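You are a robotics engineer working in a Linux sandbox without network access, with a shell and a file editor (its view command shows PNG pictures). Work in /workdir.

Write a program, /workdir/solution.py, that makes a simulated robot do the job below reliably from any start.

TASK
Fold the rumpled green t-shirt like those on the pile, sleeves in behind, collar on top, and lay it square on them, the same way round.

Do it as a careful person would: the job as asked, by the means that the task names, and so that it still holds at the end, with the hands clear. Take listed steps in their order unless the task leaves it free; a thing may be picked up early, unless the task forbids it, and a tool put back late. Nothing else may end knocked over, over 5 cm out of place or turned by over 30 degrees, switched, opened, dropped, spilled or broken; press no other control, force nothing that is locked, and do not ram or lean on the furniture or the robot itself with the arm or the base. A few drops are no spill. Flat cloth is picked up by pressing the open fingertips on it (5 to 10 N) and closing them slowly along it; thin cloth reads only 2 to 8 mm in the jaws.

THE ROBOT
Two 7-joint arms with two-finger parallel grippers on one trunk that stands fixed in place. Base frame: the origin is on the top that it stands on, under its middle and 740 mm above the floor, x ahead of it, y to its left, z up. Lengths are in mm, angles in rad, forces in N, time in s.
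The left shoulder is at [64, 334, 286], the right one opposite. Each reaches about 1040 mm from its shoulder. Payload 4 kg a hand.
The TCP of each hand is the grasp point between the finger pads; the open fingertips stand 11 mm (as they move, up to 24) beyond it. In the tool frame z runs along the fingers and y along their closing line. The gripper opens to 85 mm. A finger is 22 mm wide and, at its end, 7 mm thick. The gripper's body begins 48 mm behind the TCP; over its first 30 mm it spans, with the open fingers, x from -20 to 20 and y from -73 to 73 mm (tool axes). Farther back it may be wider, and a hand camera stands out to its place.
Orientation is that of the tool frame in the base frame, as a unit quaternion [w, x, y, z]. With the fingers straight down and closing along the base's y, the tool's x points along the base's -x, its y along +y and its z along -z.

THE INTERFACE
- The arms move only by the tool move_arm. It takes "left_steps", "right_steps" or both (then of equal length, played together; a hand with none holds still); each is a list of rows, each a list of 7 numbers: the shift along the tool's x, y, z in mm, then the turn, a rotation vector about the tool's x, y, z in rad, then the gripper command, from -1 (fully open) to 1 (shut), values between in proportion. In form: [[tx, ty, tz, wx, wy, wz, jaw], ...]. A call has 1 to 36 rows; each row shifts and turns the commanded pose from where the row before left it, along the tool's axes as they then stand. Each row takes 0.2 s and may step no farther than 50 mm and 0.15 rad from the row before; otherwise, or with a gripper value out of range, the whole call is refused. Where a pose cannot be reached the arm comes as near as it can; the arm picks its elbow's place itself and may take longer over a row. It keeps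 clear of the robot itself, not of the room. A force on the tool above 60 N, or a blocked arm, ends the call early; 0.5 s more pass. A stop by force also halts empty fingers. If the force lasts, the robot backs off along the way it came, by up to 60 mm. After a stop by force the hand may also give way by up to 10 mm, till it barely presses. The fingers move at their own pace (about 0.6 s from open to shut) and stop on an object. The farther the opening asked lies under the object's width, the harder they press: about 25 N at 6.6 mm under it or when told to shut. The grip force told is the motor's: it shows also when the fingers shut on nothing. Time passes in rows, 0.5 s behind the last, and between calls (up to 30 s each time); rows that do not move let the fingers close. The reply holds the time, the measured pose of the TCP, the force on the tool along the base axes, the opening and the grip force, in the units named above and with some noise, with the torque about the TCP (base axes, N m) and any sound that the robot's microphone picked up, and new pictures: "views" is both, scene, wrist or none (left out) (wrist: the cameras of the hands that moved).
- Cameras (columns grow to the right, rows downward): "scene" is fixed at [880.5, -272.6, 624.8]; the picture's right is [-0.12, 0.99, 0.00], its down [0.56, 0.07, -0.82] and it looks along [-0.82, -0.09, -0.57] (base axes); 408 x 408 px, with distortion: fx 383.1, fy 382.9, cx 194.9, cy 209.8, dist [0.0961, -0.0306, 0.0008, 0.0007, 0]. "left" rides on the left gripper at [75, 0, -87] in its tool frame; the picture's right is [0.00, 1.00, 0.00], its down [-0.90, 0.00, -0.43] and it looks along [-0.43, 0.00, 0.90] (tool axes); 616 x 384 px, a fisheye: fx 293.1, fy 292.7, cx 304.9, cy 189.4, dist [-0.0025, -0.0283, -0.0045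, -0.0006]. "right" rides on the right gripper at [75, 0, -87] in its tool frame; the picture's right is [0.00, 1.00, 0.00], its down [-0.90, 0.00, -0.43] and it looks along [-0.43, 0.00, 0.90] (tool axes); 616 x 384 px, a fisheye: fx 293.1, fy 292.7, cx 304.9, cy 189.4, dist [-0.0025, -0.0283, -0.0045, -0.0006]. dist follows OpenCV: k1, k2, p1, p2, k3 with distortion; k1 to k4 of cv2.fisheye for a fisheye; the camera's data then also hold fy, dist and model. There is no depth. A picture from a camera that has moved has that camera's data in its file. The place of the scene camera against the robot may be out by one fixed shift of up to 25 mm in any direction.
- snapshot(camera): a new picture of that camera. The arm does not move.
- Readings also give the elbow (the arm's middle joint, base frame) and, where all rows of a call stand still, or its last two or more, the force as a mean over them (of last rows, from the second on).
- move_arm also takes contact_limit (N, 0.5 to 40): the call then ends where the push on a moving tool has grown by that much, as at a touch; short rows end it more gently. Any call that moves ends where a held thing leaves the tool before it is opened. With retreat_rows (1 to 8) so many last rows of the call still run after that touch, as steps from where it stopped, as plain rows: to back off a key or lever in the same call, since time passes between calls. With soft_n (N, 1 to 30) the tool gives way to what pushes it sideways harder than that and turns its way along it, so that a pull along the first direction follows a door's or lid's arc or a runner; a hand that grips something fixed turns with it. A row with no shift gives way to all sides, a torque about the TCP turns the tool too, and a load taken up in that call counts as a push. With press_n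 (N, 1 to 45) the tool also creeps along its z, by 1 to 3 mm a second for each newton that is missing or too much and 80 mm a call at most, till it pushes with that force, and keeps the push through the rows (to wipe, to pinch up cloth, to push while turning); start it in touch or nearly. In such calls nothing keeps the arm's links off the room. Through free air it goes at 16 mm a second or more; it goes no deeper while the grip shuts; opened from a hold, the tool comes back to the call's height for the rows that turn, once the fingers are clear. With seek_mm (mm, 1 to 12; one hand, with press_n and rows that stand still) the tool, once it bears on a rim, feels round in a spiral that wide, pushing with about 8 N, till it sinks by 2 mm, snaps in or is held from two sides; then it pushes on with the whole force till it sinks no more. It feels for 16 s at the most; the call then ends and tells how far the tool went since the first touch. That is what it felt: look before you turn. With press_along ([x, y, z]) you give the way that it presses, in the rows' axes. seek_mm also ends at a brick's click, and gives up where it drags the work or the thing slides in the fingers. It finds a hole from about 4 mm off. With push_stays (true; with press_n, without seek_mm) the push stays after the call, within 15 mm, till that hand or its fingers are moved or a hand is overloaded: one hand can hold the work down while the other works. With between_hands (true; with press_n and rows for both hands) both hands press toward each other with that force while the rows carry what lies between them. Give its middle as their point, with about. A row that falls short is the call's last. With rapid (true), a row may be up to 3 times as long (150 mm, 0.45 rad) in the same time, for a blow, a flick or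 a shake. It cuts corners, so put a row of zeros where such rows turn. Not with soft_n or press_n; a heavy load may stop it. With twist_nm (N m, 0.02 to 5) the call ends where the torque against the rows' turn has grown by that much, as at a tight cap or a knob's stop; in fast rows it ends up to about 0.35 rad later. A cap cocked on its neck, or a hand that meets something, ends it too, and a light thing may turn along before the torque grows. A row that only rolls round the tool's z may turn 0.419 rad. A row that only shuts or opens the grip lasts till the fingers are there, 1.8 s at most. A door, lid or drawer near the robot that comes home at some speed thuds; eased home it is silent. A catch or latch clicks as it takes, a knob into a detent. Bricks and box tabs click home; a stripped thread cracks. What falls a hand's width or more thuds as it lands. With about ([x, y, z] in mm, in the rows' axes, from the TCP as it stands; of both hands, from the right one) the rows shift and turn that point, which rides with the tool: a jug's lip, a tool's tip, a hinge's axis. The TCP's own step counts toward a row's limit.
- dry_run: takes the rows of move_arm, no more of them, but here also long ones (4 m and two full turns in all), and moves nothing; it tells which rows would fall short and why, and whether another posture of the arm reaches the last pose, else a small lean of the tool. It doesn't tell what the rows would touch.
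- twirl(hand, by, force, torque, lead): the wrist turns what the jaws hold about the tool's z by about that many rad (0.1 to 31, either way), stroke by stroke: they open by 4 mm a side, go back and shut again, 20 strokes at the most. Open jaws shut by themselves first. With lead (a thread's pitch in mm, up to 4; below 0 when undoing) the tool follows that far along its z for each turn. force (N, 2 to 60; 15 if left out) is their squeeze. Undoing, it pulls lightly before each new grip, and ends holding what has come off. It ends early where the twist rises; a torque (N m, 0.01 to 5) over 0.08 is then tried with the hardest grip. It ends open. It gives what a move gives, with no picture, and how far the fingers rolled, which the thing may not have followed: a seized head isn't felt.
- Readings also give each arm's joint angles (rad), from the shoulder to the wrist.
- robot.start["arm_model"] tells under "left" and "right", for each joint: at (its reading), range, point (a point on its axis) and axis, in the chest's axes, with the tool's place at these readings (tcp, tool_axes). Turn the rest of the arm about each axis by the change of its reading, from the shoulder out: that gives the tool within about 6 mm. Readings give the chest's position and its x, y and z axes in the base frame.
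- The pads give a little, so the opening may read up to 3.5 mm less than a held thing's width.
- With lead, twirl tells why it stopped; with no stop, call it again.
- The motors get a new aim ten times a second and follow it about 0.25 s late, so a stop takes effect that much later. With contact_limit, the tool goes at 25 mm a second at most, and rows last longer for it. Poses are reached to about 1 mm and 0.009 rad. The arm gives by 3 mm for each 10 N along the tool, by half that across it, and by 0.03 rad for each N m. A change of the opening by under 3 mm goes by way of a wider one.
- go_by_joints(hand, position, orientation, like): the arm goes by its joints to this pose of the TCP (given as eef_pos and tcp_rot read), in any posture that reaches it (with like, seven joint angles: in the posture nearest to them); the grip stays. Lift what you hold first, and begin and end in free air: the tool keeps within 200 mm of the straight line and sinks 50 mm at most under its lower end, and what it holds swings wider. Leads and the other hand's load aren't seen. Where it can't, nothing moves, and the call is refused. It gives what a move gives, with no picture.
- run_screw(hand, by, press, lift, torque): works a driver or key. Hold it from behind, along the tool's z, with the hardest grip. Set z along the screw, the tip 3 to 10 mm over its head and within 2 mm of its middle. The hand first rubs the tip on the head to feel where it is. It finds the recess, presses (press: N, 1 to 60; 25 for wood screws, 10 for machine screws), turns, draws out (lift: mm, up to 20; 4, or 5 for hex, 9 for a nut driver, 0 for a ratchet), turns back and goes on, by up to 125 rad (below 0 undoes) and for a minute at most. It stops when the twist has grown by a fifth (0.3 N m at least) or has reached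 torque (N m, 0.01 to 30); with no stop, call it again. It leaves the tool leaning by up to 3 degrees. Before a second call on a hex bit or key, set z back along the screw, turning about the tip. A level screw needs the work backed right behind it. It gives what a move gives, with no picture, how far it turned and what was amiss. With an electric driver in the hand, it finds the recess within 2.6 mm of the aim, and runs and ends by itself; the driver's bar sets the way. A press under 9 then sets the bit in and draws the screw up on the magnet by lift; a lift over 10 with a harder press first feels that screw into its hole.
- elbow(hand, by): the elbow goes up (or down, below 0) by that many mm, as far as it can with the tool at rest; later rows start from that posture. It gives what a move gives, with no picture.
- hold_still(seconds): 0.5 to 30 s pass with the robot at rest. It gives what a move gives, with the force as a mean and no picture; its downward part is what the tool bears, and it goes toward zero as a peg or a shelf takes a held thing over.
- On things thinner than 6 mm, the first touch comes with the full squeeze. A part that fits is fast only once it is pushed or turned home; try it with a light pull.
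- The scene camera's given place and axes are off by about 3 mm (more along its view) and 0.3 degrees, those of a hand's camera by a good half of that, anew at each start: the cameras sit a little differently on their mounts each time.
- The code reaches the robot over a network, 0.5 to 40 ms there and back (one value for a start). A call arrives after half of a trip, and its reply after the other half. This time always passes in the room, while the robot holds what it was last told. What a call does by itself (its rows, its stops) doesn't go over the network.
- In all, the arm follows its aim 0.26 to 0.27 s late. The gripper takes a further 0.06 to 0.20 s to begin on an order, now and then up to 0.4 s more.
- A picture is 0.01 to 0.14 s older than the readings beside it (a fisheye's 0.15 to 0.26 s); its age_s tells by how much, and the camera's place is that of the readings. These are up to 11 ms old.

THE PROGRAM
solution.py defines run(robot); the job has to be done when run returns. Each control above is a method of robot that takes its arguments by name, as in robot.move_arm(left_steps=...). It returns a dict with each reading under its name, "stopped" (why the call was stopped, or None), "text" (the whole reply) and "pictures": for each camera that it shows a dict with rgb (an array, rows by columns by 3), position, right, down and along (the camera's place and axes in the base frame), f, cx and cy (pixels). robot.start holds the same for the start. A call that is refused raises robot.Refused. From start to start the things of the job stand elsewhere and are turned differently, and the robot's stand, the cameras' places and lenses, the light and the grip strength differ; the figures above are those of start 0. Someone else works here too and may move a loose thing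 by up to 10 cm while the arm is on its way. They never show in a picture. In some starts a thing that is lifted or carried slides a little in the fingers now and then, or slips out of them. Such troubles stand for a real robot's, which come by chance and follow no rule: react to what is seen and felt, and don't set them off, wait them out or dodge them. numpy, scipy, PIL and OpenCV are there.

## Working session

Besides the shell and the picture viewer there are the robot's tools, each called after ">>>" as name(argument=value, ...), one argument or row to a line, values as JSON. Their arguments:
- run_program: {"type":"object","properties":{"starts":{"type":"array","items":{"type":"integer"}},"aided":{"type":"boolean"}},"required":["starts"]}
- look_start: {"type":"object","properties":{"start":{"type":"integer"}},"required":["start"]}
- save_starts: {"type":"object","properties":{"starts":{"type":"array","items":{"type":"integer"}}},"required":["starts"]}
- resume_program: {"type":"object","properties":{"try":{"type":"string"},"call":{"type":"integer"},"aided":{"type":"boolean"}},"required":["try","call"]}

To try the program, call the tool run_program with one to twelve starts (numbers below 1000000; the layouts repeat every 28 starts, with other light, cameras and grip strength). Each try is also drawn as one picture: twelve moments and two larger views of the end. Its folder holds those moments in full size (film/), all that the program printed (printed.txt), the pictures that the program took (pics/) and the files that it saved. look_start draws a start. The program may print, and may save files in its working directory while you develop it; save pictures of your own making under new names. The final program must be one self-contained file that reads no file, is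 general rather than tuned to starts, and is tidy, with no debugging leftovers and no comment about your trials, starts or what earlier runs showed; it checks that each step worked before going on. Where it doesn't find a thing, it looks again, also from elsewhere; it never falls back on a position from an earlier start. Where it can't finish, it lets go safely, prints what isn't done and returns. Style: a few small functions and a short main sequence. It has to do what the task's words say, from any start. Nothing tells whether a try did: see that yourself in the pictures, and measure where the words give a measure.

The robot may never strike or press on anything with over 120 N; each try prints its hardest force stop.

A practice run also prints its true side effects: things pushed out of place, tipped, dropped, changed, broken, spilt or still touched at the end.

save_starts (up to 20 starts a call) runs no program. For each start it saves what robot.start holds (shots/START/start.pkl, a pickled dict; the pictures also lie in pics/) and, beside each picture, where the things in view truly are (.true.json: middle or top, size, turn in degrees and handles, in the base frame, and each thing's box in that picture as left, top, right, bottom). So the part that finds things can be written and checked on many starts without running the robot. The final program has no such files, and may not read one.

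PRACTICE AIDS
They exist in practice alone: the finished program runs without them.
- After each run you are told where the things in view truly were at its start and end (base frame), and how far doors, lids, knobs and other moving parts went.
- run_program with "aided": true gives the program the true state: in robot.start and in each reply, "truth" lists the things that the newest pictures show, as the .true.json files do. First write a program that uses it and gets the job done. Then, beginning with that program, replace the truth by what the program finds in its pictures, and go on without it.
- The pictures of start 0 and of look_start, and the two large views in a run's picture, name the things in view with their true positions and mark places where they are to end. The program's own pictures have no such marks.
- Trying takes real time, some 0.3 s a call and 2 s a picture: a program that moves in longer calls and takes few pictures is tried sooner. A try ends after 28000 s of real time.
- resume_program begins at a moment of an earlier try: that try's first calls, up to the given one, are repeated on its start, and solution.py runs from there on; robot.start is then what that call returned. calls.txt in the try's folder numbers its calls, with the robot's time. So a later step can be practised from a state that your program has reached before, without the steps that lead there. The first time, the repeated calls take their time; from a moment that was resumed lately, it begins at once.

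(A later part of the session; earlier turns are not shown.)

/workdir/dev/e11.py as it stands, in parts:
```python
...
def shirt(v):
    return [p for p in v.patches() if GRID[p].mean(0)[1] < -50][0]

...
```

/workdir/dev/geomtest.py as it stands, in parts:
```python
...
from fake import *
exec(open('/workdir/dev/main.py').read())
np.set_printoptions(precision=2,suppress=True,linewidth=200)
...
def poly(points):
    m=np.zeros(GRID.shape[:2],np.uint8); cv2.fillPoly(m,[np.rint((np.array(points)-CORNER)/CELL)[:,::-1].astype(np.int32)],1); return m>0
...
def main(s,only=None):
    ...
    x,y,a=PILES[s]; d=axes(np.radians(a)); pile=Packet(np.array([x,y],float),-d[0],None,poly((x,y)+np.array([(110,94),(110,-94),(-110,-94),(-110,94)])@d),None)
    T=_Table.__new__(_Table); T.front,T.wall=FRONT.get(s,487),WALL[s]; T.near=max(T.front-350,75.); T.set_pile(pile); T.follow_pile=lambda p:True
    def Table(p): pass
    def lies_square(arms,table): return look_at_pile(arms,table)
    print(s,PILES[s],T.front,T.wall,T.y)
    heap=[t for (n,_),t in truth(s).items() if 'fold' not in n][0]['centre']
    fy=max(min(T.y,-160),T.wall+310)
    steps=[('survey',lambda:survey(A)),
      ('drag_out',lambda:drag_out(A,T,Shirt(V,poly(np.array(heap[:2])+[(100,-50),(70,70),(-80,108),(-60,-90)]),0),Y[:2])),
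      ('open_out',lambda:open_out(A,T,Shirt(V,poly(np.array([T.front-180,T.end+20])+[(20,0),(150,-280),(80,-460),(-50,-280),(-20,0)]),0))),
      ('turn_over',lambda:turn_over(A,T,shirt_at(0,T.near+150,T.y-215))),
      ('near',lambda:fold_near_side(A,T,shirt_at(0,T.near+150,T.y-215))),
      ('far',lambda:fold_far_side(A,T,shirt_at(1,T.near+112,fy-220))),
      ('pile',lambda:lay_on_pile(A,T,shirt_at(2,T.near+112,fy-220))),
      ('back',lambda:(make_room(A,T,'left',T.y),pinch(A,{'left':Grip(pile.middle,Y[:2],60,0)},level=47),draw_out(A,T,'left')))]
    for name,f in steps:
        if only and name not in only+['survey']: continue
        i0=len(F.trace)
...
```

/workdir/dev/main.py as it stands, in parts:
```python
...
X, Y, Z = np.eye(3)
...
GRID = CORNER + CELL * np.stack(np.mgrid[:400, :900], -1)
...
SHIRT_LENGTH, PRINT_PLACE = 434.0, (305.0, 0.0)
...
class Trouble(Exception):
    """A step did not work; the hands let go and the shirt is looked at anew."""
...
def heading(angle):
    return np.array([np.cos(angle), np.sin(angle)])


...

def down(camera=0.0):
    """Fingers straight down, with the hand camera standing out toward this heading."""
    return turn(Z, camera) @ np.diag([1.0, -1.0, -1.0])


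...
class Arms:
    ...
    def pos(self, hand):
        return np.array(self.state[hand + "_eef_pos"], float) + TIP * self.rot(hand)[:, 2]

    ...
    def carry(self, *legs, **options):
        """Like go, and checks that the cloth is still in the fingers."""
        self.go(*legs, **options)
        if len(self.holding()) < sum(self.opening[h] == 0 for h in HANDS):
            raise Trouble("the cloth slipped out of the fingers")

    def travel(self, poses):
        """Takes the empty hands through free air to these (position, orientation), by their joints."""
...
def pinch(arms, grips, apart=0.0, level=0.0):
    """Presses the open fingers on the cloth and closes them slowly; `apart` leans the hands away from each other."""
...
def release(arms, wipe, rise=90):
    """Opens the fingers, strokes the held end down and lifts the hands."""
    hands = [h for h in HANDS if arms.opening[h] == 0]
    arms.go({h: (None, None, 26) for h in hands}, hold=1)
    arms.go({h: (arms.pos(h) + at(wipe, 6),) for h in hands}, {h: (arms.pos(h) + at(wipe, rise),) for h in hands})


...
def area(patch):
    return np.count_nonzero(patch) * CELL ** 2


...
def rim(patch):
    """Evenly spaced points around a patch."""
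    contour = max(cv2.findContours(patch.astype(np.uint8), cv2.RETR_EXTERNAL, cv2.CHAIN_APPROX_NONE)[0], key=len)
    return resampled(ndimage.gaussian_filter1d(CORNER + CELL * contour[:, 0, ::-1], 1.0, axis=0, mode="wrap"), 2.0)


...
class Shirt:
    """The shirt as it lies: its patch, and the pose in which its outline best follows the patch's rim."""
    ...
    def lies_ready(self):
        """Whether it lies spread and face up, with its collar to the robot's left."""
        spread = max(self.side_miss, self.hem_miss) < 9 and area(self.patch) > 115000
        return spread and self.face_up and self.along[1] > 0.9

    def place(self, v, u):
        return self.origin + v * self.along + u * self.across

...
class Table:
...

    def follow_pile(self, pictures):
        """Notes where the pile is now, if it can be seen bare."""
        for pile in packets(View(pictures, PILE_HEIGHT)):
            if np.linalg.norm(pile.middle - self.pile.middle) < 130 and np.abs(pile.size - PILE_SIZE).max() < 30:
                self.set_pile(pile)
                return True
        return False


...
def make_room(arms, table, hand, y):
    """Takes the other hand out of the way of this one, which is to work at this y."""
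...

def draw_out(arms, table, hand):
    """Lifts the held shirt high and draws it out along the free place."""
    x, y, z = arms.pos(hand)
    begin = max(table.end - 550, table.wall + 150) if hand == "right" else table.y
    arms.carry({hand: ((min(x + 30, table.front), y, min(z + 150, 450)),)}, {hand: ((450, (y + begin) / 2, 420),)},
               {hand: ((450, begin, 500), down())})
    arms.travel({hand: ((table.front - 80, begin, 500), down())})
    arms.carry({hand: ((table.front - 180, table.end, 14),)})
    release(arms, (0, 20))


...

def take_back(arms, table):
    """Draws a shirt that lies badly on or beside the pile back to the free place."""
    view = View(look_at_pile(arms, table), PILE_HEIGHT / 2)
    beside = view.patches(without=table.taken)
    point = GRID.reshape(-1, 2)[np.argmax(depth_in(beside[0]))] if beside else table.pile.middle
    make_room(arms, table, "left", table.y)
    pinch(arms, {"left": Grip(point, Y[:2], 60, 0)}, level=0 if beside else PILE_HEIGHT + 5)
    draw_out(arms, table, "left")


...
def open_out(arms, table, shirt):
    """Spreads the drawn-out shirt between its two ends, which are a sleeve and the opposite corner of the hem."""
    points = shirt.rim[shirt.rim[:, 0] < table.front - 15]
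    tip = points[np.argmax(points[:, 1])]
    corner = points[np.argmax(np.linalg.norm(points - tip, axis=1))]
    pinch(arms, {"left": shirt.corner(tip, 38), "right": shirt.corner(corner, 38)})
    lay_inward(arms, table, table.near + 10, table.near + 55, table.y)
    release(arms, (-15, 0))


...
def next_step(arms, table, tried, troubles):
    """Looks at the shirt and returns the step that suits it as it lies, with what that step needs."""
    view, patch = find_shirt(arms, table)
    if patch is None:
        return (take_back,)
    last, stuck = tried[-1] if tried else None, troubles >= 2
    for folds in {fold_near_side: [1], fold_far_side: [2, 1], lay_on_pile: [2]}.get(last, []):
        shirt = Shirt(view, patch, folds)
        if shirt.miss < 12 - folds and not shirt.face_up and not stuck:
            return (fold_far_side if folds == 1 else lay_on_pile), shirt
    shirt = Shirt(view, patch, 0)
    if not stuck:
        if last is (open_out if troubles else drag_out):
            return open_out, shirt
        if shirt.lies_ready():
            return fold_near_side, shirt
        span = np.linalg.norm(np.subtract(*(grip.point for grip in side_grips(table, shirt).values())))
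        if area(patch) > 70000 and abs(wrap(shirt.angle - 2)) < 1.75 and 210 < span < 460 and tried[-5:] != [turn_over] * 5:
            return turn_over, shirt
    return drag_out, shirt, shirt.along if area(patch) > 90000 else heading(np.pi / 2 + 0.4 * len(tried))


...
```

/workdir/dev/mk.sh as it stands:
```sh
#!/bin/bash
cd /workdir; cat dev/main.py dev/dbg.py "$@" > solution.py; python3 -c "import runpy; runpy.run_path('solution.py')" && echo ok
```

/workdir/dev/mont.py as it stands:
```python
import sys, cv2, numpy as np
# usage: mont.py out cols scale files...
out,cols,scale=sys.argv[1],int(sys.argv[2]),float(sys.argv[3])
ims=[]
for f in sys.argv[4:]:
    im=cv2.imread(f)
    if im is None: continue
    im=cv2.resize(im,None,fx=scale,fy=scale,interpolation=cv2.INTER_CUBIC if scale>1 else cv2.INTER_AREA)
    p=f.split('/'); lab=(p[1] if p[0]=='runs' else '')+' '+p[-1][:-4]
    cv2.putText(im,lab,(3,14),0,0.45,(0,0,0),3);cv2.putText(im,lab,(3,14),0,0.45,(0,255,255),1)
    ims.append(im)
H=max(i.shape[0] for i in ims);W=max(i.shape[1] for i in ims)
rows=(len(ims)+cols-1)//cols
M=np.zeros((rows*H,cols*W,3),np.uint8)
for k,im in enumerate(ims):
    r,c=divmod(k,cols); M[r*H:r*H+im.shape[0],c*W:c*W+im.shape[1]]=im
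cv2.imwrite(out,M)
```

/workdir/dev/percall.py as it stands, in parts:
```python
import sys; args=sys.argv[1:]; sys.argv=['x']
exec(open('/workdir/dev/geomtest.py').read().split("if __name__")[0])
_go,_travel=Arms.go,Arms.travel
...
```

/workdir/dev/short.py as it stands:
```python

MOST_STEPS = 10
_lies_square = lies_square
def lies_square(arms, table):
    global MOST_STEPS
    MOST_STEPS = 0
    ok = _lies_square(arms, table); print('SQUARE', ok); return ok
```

View /tmp/a.png

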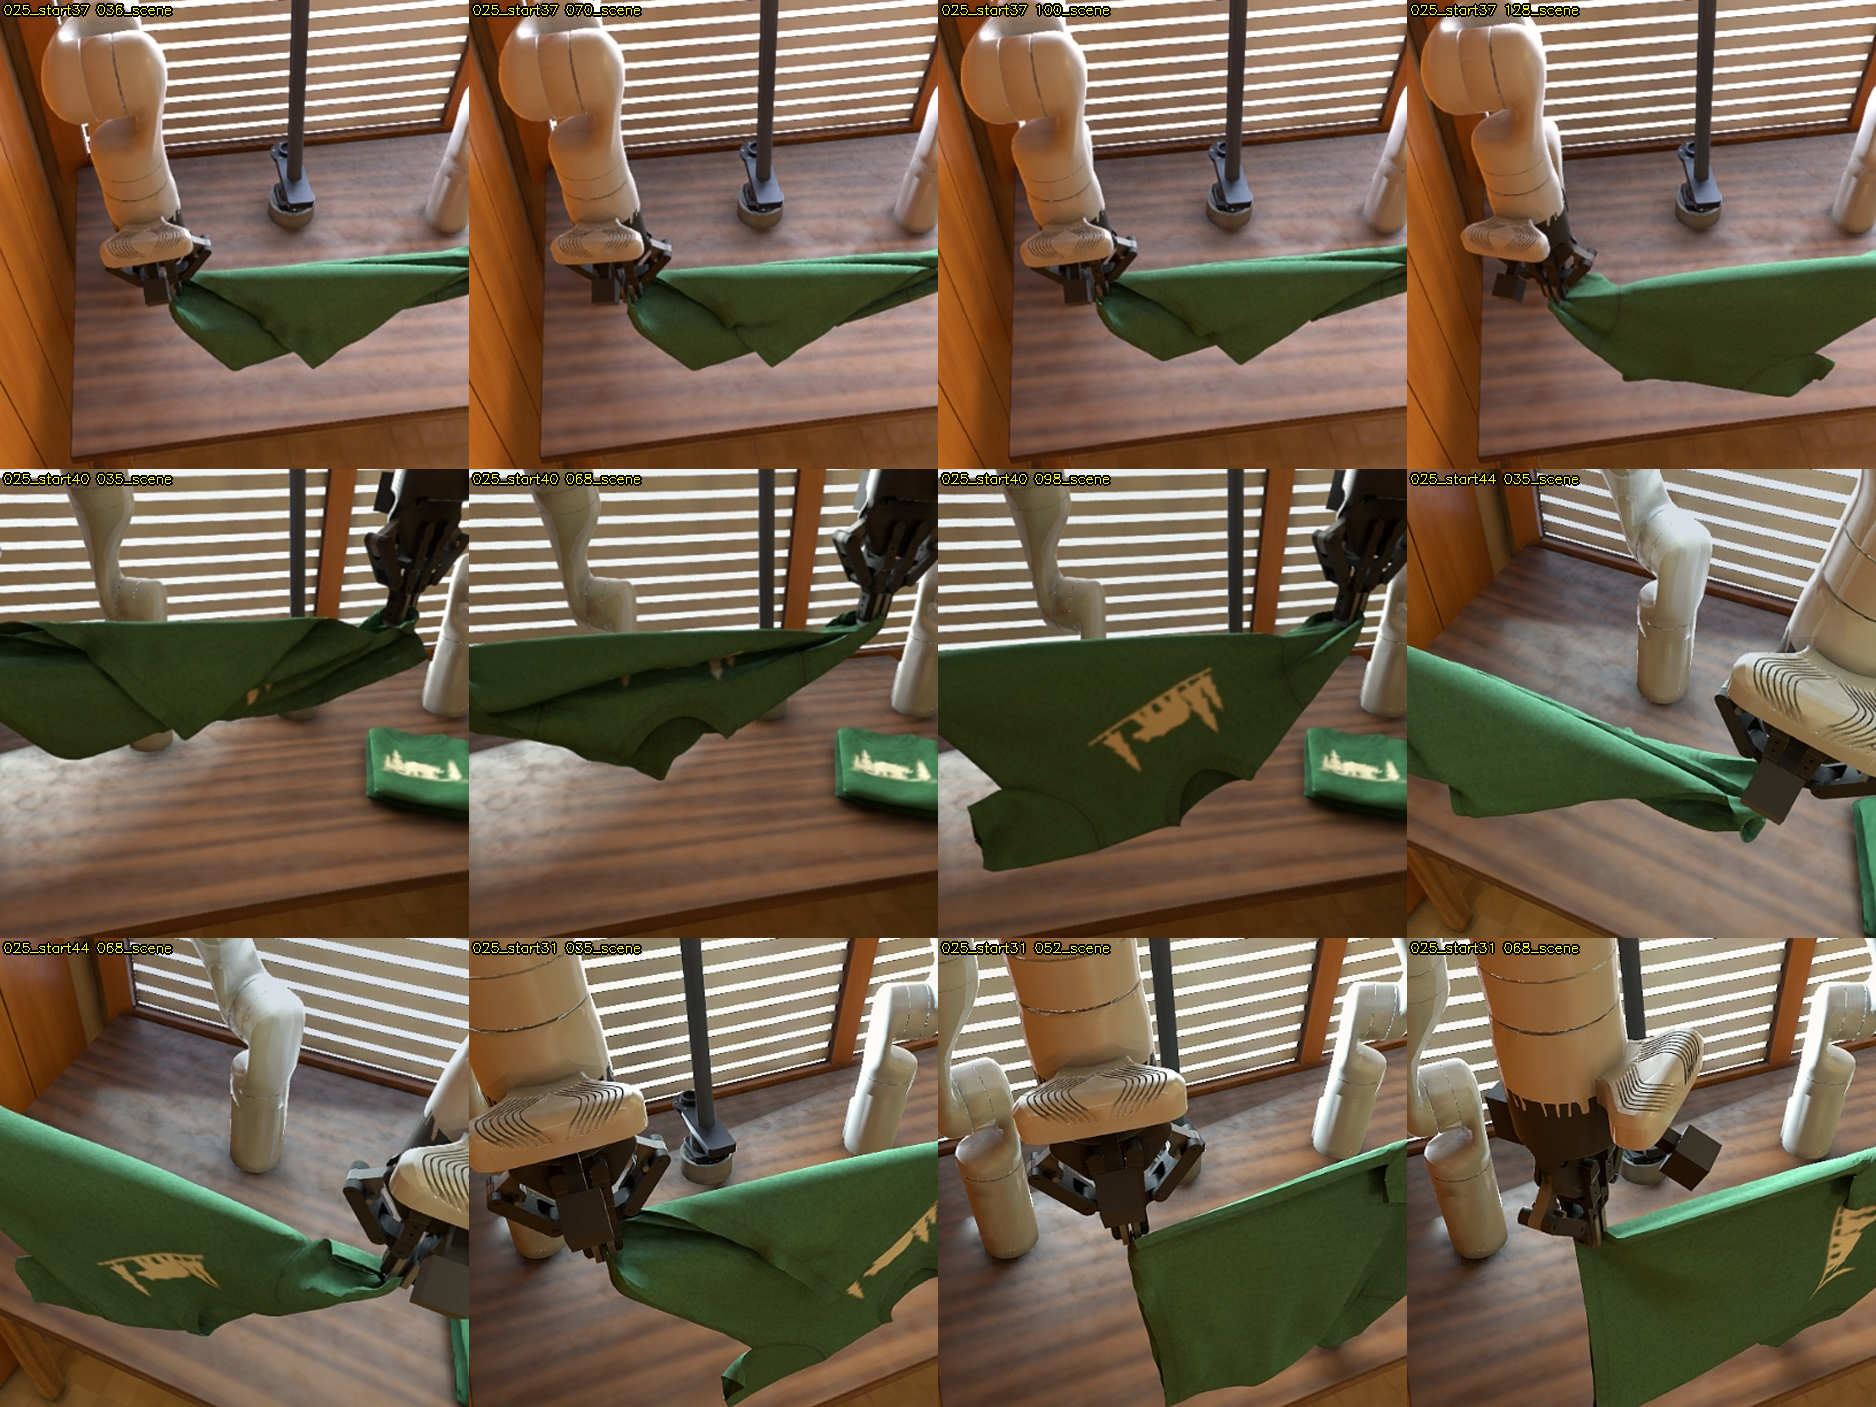

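View /workdir/runs/025_start40/film.png

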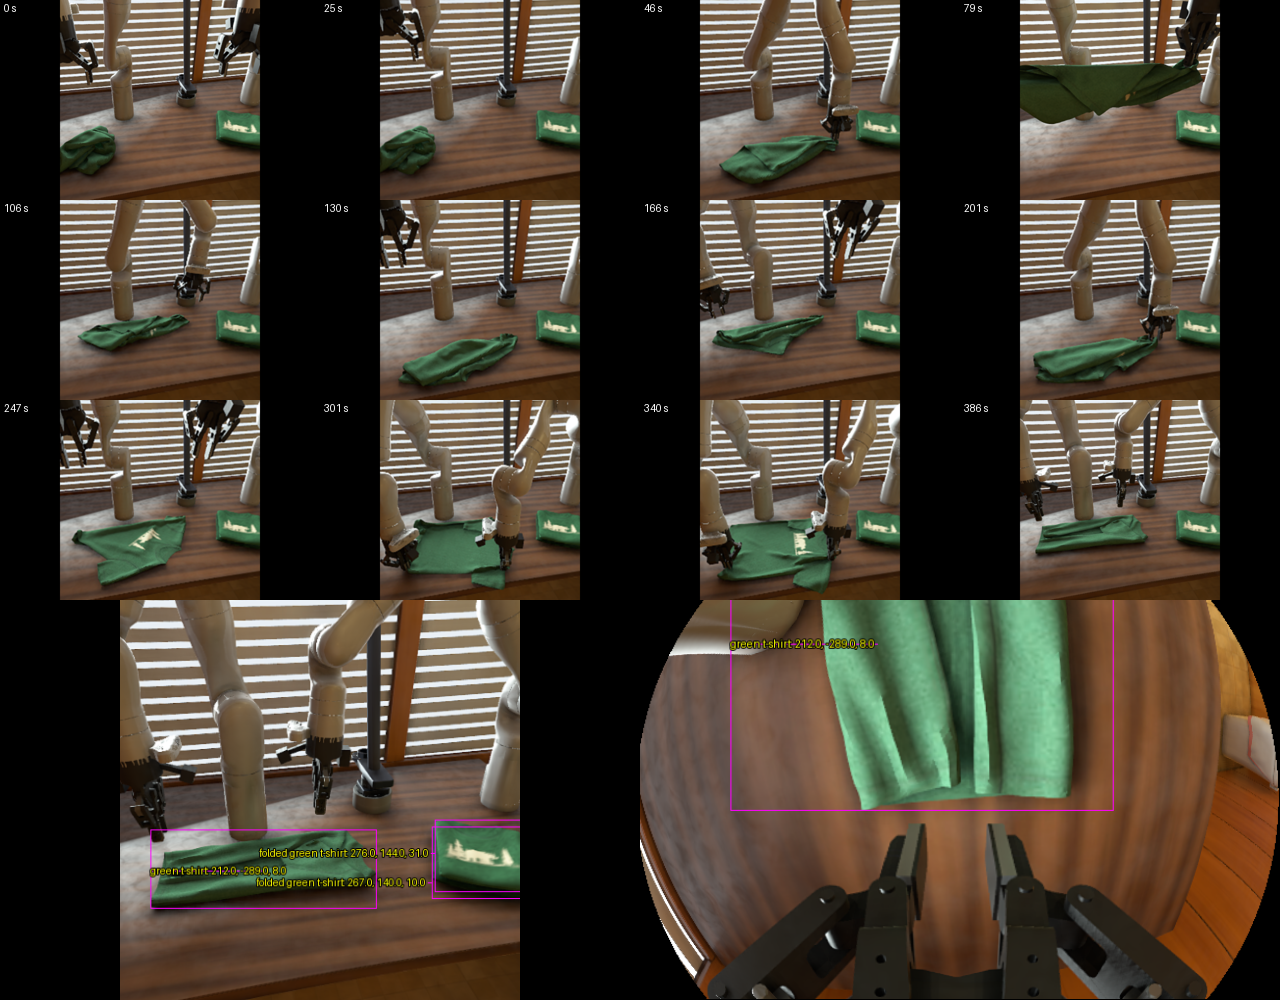

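```bash
cd /workdir && python3 - <<'E'
s=open('dev/main.py').read()
old=s[s.index('def draw_out'):s.index('def take_back')]
new='''def draw_out(arms, table, hand, side=1):
    """Lifts the held shirt high and draws it out along the free place, to the left (1) or to the right (-1)."""
    x, y, z = arms.pos(hand)
    right_end = max(table.end - 550, table.wall + 150) if hand == "right" else table.y
    begin, end = (right_end, table.end) if side > 0 else (table.end - 40, right_end)
    arms.carry({hand: ((min(x + 30, table.front), y, min(z + 150, 450)),)}, {hand: ((450, (y + begin) / 2, 420),)},
               {hand: ((450, begin, 500), down())})
    arms.travel({hand: ((table.front - 80, begin, 500), down())})
    arms.carry({hand: ((table.front - 180, end, 14),)})
    release(arms, (0, 20 * side))


def drag_out(arms, table, shirt, away_from, side=1):
    """Draws the shirt out by the tip that lies farthest from a point, which frees what is tucked in."""
    make_room(arms, table, "right", table.end)
    pinch(arms, {"right": shirt.corner(farthest(table.clear_of_edges(shirt.rim), away_from))})
    draw_out(arms, table, "right", side)


def drag_back(arms, table, shirt, away_from):
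    """Draws the shirt out to the right by a corner of its hem, so that the opposite sleeve trails."""
    drag_out(arms, table, shirt, away_from, -1)


'''
s=s.replace(old,new)
s=s.replace('''    points = shirt.rim[shirt.rim[:, 0] < table.front - 15]
    tip = points[np.argmax(points[:, 1])]
    corner = points[np.argmax(np.linalg.norm(points - tip, axis=1))]
    pinch(arms, {"left": shirt.corner(tip, 38), "right": shirt.corner(corner, 38)})''','''    points = table.clear_of_edges(shirt.rim)
    corner = farthest(points, (table.front - 180, table.end))
    pinch(arms, {"left": shirt.corner(farthest(points, corner), 38), "right": shirt.corner(corner, 38)})''')
s=s.replace('''    points = shirt.rim[shirt.rim[:, 0] < table.front - 15]
    v, u''','''    points = table.clear_of_edges(shirt.rim)
    v, u''')
s=s.replace('''    def follow_pile(self''','''    def clear_of_edges(self, points):
        """Those of the points at which the fingers find the table under them."""
        points = points[(points[:, 0] < self.front - 18) & (points[:, 1] < self.end + 45)]
        if not len(points):
            raise Trouble("no part of the shirt lies on the free place")
        return points

    def follow_pile(self''')
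s=s.replace('''def down(camera''','''def farthest(points, origin):
    return points[np.argmax(np.linalg.norm(points - origin, axis=1))]


def down(camera''')
s=s.replace('''        if last is (open_out if troubles else drag_out):
            return open_out, shirt
''','''        if last is (drag_back if troubles else drag_out):
            return drag_back, shirt, (table.front - 180, table.end)
        if last is (open_out if troubles else drag_back):
            return open_out, shirt
''')
s=s.replace('''    return drag_out, shirt, shirt.along if area(patch) > 90000 else heading(np.pi / 2 + 0.4 * len(tried))
''','''        if area(patch) > 90000:
            return drag_back, shirt, shirt.place(SHIRT_LENGTH, 0)
    count = tried.count(drag_out)
    return drag_out, shirt, GRID[patch].mean(0) - (330 if count else 30) * heading(1.6 * (1 - count))
''')
s=s.replace('max(self.side_miss, self.hem_miss) < 9 and','self.side_miss < 9 and self.hem_miss < 16 and')
open('dev/main.py','w').write(s)
g=open('dev/geomtest.py').read()
g=g.replace("0),Y[:2])),","0),np.array(heap[:2])-(0,30))),\n      ('drag_back',lambda:drag_back(A,T,Shirt(V,poly(np.array([T.front-180,T.end+20])+[(20,0),(150,-280),(80,-460),(-50,-280),(-20,0)]),0),(T.front-180,T.end))),")
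g=g.replace("open_out(A,T,Shirt(V,poly(np.array([T.front-180,T.end+20])+[(20,0),(150,-280),(80,-460),(-50,-280),(-20,0)]),0))","open_out(A,T,Shirt(V,poly(np.array([T.front-180,max(T.end-550,T.wall+150)-25])+[(20,0),(150,280),(80,480),(-50,280),(-20,0)]),0))")
open('dev/geomtest.py','w').write(g)
E
python3 dev/geomtest.py drag_out drag_back open_out 4 24 15 3 13 17 6| cut -c1-150
```

```text
4 (143, 523, 21) 387 -420 -60.0
  survey          n 30 arm  326 fore-fore  cam  224 wall   13 el pole  153 own  224 ex  120 q6 1.84 L q3 0.4 q7 -0.1..2.3  R q3 1.8 q7 -2.3..-0.4
  drag_out        n 98 arm  159 up-hand    cam  244 wall    9 el pole  139 own  338 ex  139 q6 1.90 L q3 0.0 q7 -0.5..0.0  R q3 0.5 q7 -1.6..0.3
  drag_back       n 95 arm  159 up-hand    cam  244 wall   57 el pole  201 own  175 ex  139 q6 1.90 L q3 0.0 q7 -0.5..0.0  R q3 0.4 q7 -1.5..-0.0
  open_out        n 81 arm  276 fore-fore  cam  242 wall   25 el pole  124 own  133 ex   61 q6 1.88 L q3 0.2 q7 -1.3..0.0  R q3 0.2 q7 -0.3..0.4
24 (241, 527, 28) 437 -420 -60.0
  survey          n 30 arm  360 fore-fore  cam  236 wall   13 el pole  151 own  239 ex  121 q6 1.84 L q3 0.3 q7 -0.1..2.4  R q3 1.8 q7 -2.3..-0.4
  drag_out        n 98 arm  199 up-fore    cam  244 wall   22 el pole  145 own  371 ex  139 q6 1.88 L q3 0.0 q7 -0.5..0.0  R q3 0.4 q7 -1.4..0.2
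  drag_back       n 95 arm  199 up-fore    cam  244 wall   50 el pole  219 own  209 ex  139 q6 1.88 L q3 0.0 q7 -0.5..0.0  R q3 0.3 q7 -1.4..0.0
  open_out        n 82 arm  256 fore-fore  cam  242 wall   28 el pole  117 own  138 ex   63 q6 1.88 L q3 0.2 q7 -1.2..0.0  R q3 0.2 q7 -1.3..-0.1
15 (295, 402, 4) 487 -420 -60.0
  survey          n 31 arm  400 fore-fore  cam  244 wall  -13 wr pole  299 own  385 ex  126 q6 1.84 L q3 0.3 q7 -0.1..2.4  R q3 1.0 q7 -2.6..-0.4
  drag_out        n 96 arm  245 up-fore    cam  244 wall   35 el pole  152 own  305 ex  142 q6 1.88 L q3 0.0 q7 -0.5..0.0  R q3 0.4 q7 -1.3..0.3
  drag_back       n 95 arm  245 up-fore    cam  244 wall   50 el pole  232 own  250 ex  142 q6 1.88 L q3 0.0 q7 -0.5..0.0  R q3 0.2 q7 -1.3..0.1
  open_out        n 82 arm  300 fore-fore  cam  244 wall   28 el pole  189 own  164 ex   84 q6 1.88 L q3 0.1 q7 -0.9..0.0  R q3 0.1 q7 -0.3..0.5
3 (307, 368, -25) 487 -470 -64.0
  survey          n 30 arm  365 fore-fore  cam  237 wall   62 el pole  161 own  201 ex  120 q6 1.84 L q3 0.3 q7 -0.1..2.4  R q3 1.9 q7 -2.2..-0.4
  drag_out        n 95 arm  273 up-fore    cam  244 wall   80 el pole  176 own  298 ex  155 q6 1.88 L q3 0.0 q7 -0.5..0.0  R q3 0.5 q7 -1.3..0.4
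  drag_back       n 95 arm  273 up-fore    cam  244 wall   79 wr pole  252 own  247 ex  155 q6 1.88 L q3 0.0 q7 -0.5..0.0  R q3 0.3 q7 -1.3..0.3
  open_out        n 82 arm  296 hand-hand  cam  238 wall   42 el pole  187 own  163 ex   82 q6 1.88 L q3 0.2 q7 -0.9..0.0  R q3 0.2 q7 -0.3..0.7
13 (260, 132, -4) 487 -670 -270.0
  survey          n 30 arm  394 fore-fore  cam  241 wall  124 wr pole  323 own  394 ex  125 q6 1.84 L q3 0.3 q7 -0.1..2.2  R q3 0.7 q7 -2.4..-0.4
  drag_out        n 96 arm  313 hand-hand  cam  256 wall  107 tc pole  248 own  199 ex  167 q6 1.90 L q3 0.0 q7 -0.8..0.0  R q3 0.7 q7 -1.3..0.8
  drag_back       n 95 arm  309 hand-fore  cam  256 wall   80 wr pole  284 own  281 ex  167 q6 1.90 L q3 0.0 q7 -0.8..0.0  R q3 0.5 q7 -1.2..1.1
  open_out        n 82 arm  279 hand-base  cam  247 wall   58 wr pole  125 own  195 ex   89 q6 1.85 L q3 0.1 q7 -1.1..0.0  R q3 0.4 q7 0.2..1.3
17 (340, 76, -6) 487 -770 -328.0
  survey          n 30 arm  346 fore-fore  cam  241 wall  183 wr pole  266 own  395 ex  120 q6 1.84 L q3 0.3 q7 -0.1..2.1  R q3 0.5 q7 -2.3..-0.4
  drag_out        n 95 arm  320 hand-hand  cam  262 wall  111 tc pole  276 own  226 ex  165 q6 1.89 L q3 0.0 q7 -0.9..0.0  R q3 0.5 q7 -1.2..1.1
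  drag_back       n 95 arm  320 hand-hand  cam  262 wall   80 wr pole  276 own  302 ex  165 q6 1.88 L q3 0.0 q7 -0.9..0.0  R q3 0.5 q7 -1.1..1.3
  open_out        n 82 arm  224 hand-base  cam  262 wall   58 wr pole  116 own  239 ex   94 q6 1.87 L q3 0.1 q7 -1.2..0.0  R q3 0.5 q7 0.4..1.4
6 (222, 158, 10) 487 -770 -254.0
  survey          n 30 arm  384 hand-fore  cam  242 wall  224 wr pole  277 own  390 ex  117 q6 1.84 L q3 0.5 q7 -0.1..2.3  R q3 0.7 q7 -2.4..-0.4
  drag_out        n 98 arm  311 hand-hand  cam  254 wall  145 tc pole  287 own  154 ex  168 q6 1.90 L q3 0.0 q7 -0.8..0.0  R q3 0.5 q7 -1.3..1.0
  drag_back       n 96 arm  311 hand-hand  cam  254 wall  116 wr pole  287 own  288 ex  168 q6 1.89 L q3 0.0 q7 -0.8..0.0  R q3 0.5 q7 -1.2..1.3
  open_out        n 83 arm  294 hand-base  cam  254 wall   93 wr pole  128 own  188 ex   89 q6 1.86 L q3 0.1 q7 -1.1..0.0  R q3 0.5 q7 0.2..1.2
```

```bash
cd /workdir && sed -i 's/MOST_STEPS = 10/MOST_STEPS = 11/' dev/short.py && dev/mk.sh dev/short.py
```

```text
ok
```

>>> run_program(
  starts=[59,65,48,43],
)

```text
start 59: the program ran to its end; ended at 387 s after 136 calls; force stops 0; side effects: none; picture: runs/026_start59/film.png
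truly, at the start (base frame, mm): green t-shirt middle [268.0, -158.0, 26.0]
truly, at the end (base frame, mm): green t-shirt middle [240.0, -68.0, 6.0]; folded green t-shirt middle [295.0, 372.0, 31.0], turned 65.0 degrees; folded green t-shirt middle [286.0, 368.0, 10.0], turned 63.0 degrees
[4] v01_pile [301.7 372.2] out -25.5 [181.6 217.7] print [318.9 353.7] 3828
[7] v02_shirt0 37k miss 16.8/28/22 ang 264 print 0  -> drag_out r(216,-68) w4.0
[19] v03_shirt0 61k miss 15.6/19/12 ang 133 print 0  -> drag_back r(336,-241) w3.5
[31] v04_shirt0 72k miss 14.6/35/3 ang 15 print 0  -> open_out l(421,92) w2.6 r(306,-313) w5.0
[43] v05_shirt0 54k miss 15.4/39/40 ang 295 print 0  -> drag_out r(277,-209) w5.3
[55] v06_shirt0 54k miss 16.4/30/40 ang 181 print 3264  -> drag_back r(468,-106) w3.6
[67] v07_shirt0 66k miss 14.9/40/34 ang 96 print 0  -> open_out l(367,58) w4.0 r(319,-308) w3.8
[79] v08_shirt0 83k miss 13.2/37/3 ang 234 print 0  -> drag_out r(233,-289) w3.0
[91] v09_shirt0 60k miss 14.8/21/40 ang 198 print 0  -> drag_back r(435,-230) w2.3
[103] v10_shirt0 51k miss 15.2/14/29 ang 66 print 0  -> open_out l(402,88) w5.0 r(311,-300) w3.1
[115] v11_shirt0 114k miss 11.4/18/7 ang 279 print 0  -> drag_back r(138,153) w3.0
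[127] v12_shirt0 56k miss 15.1/40/23 ang 238 print 0  -> open_out l(354,73) w4.4 r(312,-295) w4.2
Not done: the shirt does not lie folded on the pile.

start 65: the program ran to its end; ended at 405 s after 136 calls; force stops 0; side effects: none; picture: runs/026_start65/film.png
truly, at the start (base frame, mm): green t-shirt middle [355.0, -183.0, 26.0]
truly, at the end (base frame, mm): green t-shirt middle [282.0, -40.0, 4.0]; folded green t-shirt middle [268.0, 500.0, 10.0], turned 107.0 degrees; folded green t-shirt middle [277.0, 510.0, 31.0], turned 110.0 degrees
[4] v01_pile [291.3 505.7] out 18.9 [189.8 213. ] print [314.7 511.2] 4060
[7] v02_shirt0 35k miss 16.7/28/21 ang 282 print 0  -> drag_out r(281,-107) w3.6
[19] v03_shirt0 59k miss 15.7/19/27 ang 260 print 0  -> drag_back r(336,-174) w4.0
[31] v04_shirt0 58k miss 14.8/39/40 ang 282 print 0  -> open_out l(356,94) w4.1 r(312,-304) w5.0
[43] v05_shirt0 50k miss 15.5/38/40 ang 298 print 0  -> drag_out r(270,-187) w4.6
[55] v06_shirt0 44k miss 17.5/31/40 ang 160 print 3800  -> drag_back r(378,-45) w4.7
[67] v07_shirt0 64k miss 12.8/17/40 ang 164 print 0  -> open_out l(420,78) w2.7 r(307,-301) w3.9
[79] v08_shirt0 79k miss 13.5/37/3 ang 239 print 0  -> drag_out r(178,-278) w3.3
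[91] v09_shirt0 61k miss 15.7/20/28 ang 269 print 0  -> drag_back r(437,-172) w3.0
[103] v10_shirt0 61k miss 15.2/40/27 ang 51 print 0  -> open_out l(379,101) w2.4 r(315,-292) w4.2
[115] v11_shirt0 110k miss 10.4/4/35 ang 42 print 4096  -> turn_over l(440,-52) w3.9 r(191,-271) w4.3
[127] v12_shirt0 126k miss 11.1/5/21 ang 80 print 0  -> turn_over l(432,88) w3.7 r(368,-227) w3.3
Not done: the shirt does not lie folded on the pile.

start 48: the program ran to its end; ended at 360 s after 120 calls; force stops 0; side effects: none; picture: runs/026_start48/film.png
truly, at the start (base frame, mm): green t-shirt middle [286.0, -387.0, 26.0]; folded green t-shirt middle [231.0, 119.0, 31.0], turned 70.0 degrees
truly, at the end (base frame, mm): green t-shirt middle [227.0, 127.0, 58.0]; folded green t-shirt middle [231.0, 119.0, 31.0], turned 70.0 degrees
[4] v01_pile [246.1 117. ] out -19.9 [204.8 221.2] print [259.1  96.7] 4464
  pile followed to [243.1  97.8] [202.9 221.9]
[7] v02_shirt0 35k miss 17.0/16/40 ang 93 print 0  -> drag_out r(197,-328) w2.4
[19] v03_shirt0 59k miss 15.4/18/27 ang 259 print 0  -> drag_back r(348,-504) w3.2
[31] v04_shirt0 61k miss 14.9/39/39 ang 275 print 0  -> open_out l(387,-210) w3.0 r(298,-607) w2.4
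[43] v05_shirt0 97k miss 12.0/3/33 ang 44 print 3816  -> turn_over l(440,-314) w2.5 r(195,-536) w2.9
[55] v06_shirt0 127k miss 10.4/4/14 ang 78 print 0  -> turn_over l(442,-178) w3.1 r(362,-502) w2.8
[67] v07_shirt0 137k miss 7.2/5/6 ang 84 print 3584  -> fold_near_side l(389,-153) w3.5 r(361,-515) w5.3
[79] v08_shirt1 111k miss 5.3/3/4 ang 85 print 0  -> fold_far_side l(445,-231) w3.2 r(358,-534) w3.5
[89] v09_shirt2 75k miss 4.9/4/4 ang 92 print 0  -> lay_on_pile[92] v10_pile [247.1 115.2] out -20.0 [179.9 215.1] print [262.7  97.7] 3820
 l(154,-174) w5.0 r(300,-162) w6.7
[118] v11_pile [244.5 125.7] out 164.9 [184. 245.] print [215.7 123.7] 3880
SQUARE False
Looking again: the shirt does not lie square on the pile
Not done: the shirt does not lie folded on the pile.

start 43: the program ran to its end; ended at 359 s after 120 calls; force stops 0; side effects: none; picture: runs/026_start43/film.png
truly, at the start (base frame, mm): green t-shirt middle [246.0, -141.0, 26.0]
truly, at the end (base frame, mm): green t-shirt middle [295.0, 405.0, 55.0]; folded green t-shirt middle [289.0, 406.0, 31.0], turned 94.0 degrees; folded green t-shirt middle [277.0, 399.0, 10.0], turned 92.0 degrees
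[4] v01_pile [302.2 402.8] out 5.0 [183.  213.8] print [325.  397.9] 4520
[7] v02_shirt0 34k miss 16.8/16/40 ang 92 print 0  -> drag_out r(155,-83) w3.4
[19] v03_shirt0 63k miss 15.5/25/40 ang 191 print 0  -> drag_back r(391,-182) w3.5
[31] v04_shirt0 73k miss 13.4/20/40 ang 169 print 0  -> open_out l(414,148) w3.8 r(318,-256) w6.8
[43] v05_shirt0 91k miss 12.2/6/40 ang 44 print 1212  -> turn_over l(404,-72) w3.7 r(198,-298) w3.7
[55] v06_shirt0 119k miss 12.8/9/7 ang 61 print 0  -> turn_over l(436,36) w6.6 r(261,-249) w3.1
[67] v07_shirt0 137k miss 6.5/5/5 ang 83 print 4728  -> fold_near_side l(394,118) w6.0 r(353,-243) w5.9
[79] v08_shirt1 114k miss 6.5/9/6 ang 90 print 0  -> fold_far_side l(443,-18) w2.4 r(364,-316) w4.7
[89] v09_shirt2 79k miss 5.4/6/5 ang 90 print 0  -> lay_on_pile[92] v10_pile [301.9 406.3] out 4.2 [179.3 214.3] print [325.  398.9] 4604
 l(179,48) w6.2 r(325,54) w4.0
[118] v11_pile [299. 406.] out 180.0 [196. 230.] print [294.3 405. ] 4472
SQUARE False
Looking again: the shirt does not lie square on the pile
Not done: the shirt does not lie folded on the pile.
```

```bash
cd /workdir; for s in 59 65 48 43; do python3 dev/mont.py /tmp/m$s.png 4 0.6 runs/026_start$s/v*.png; done
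```

```text
(no output)
```

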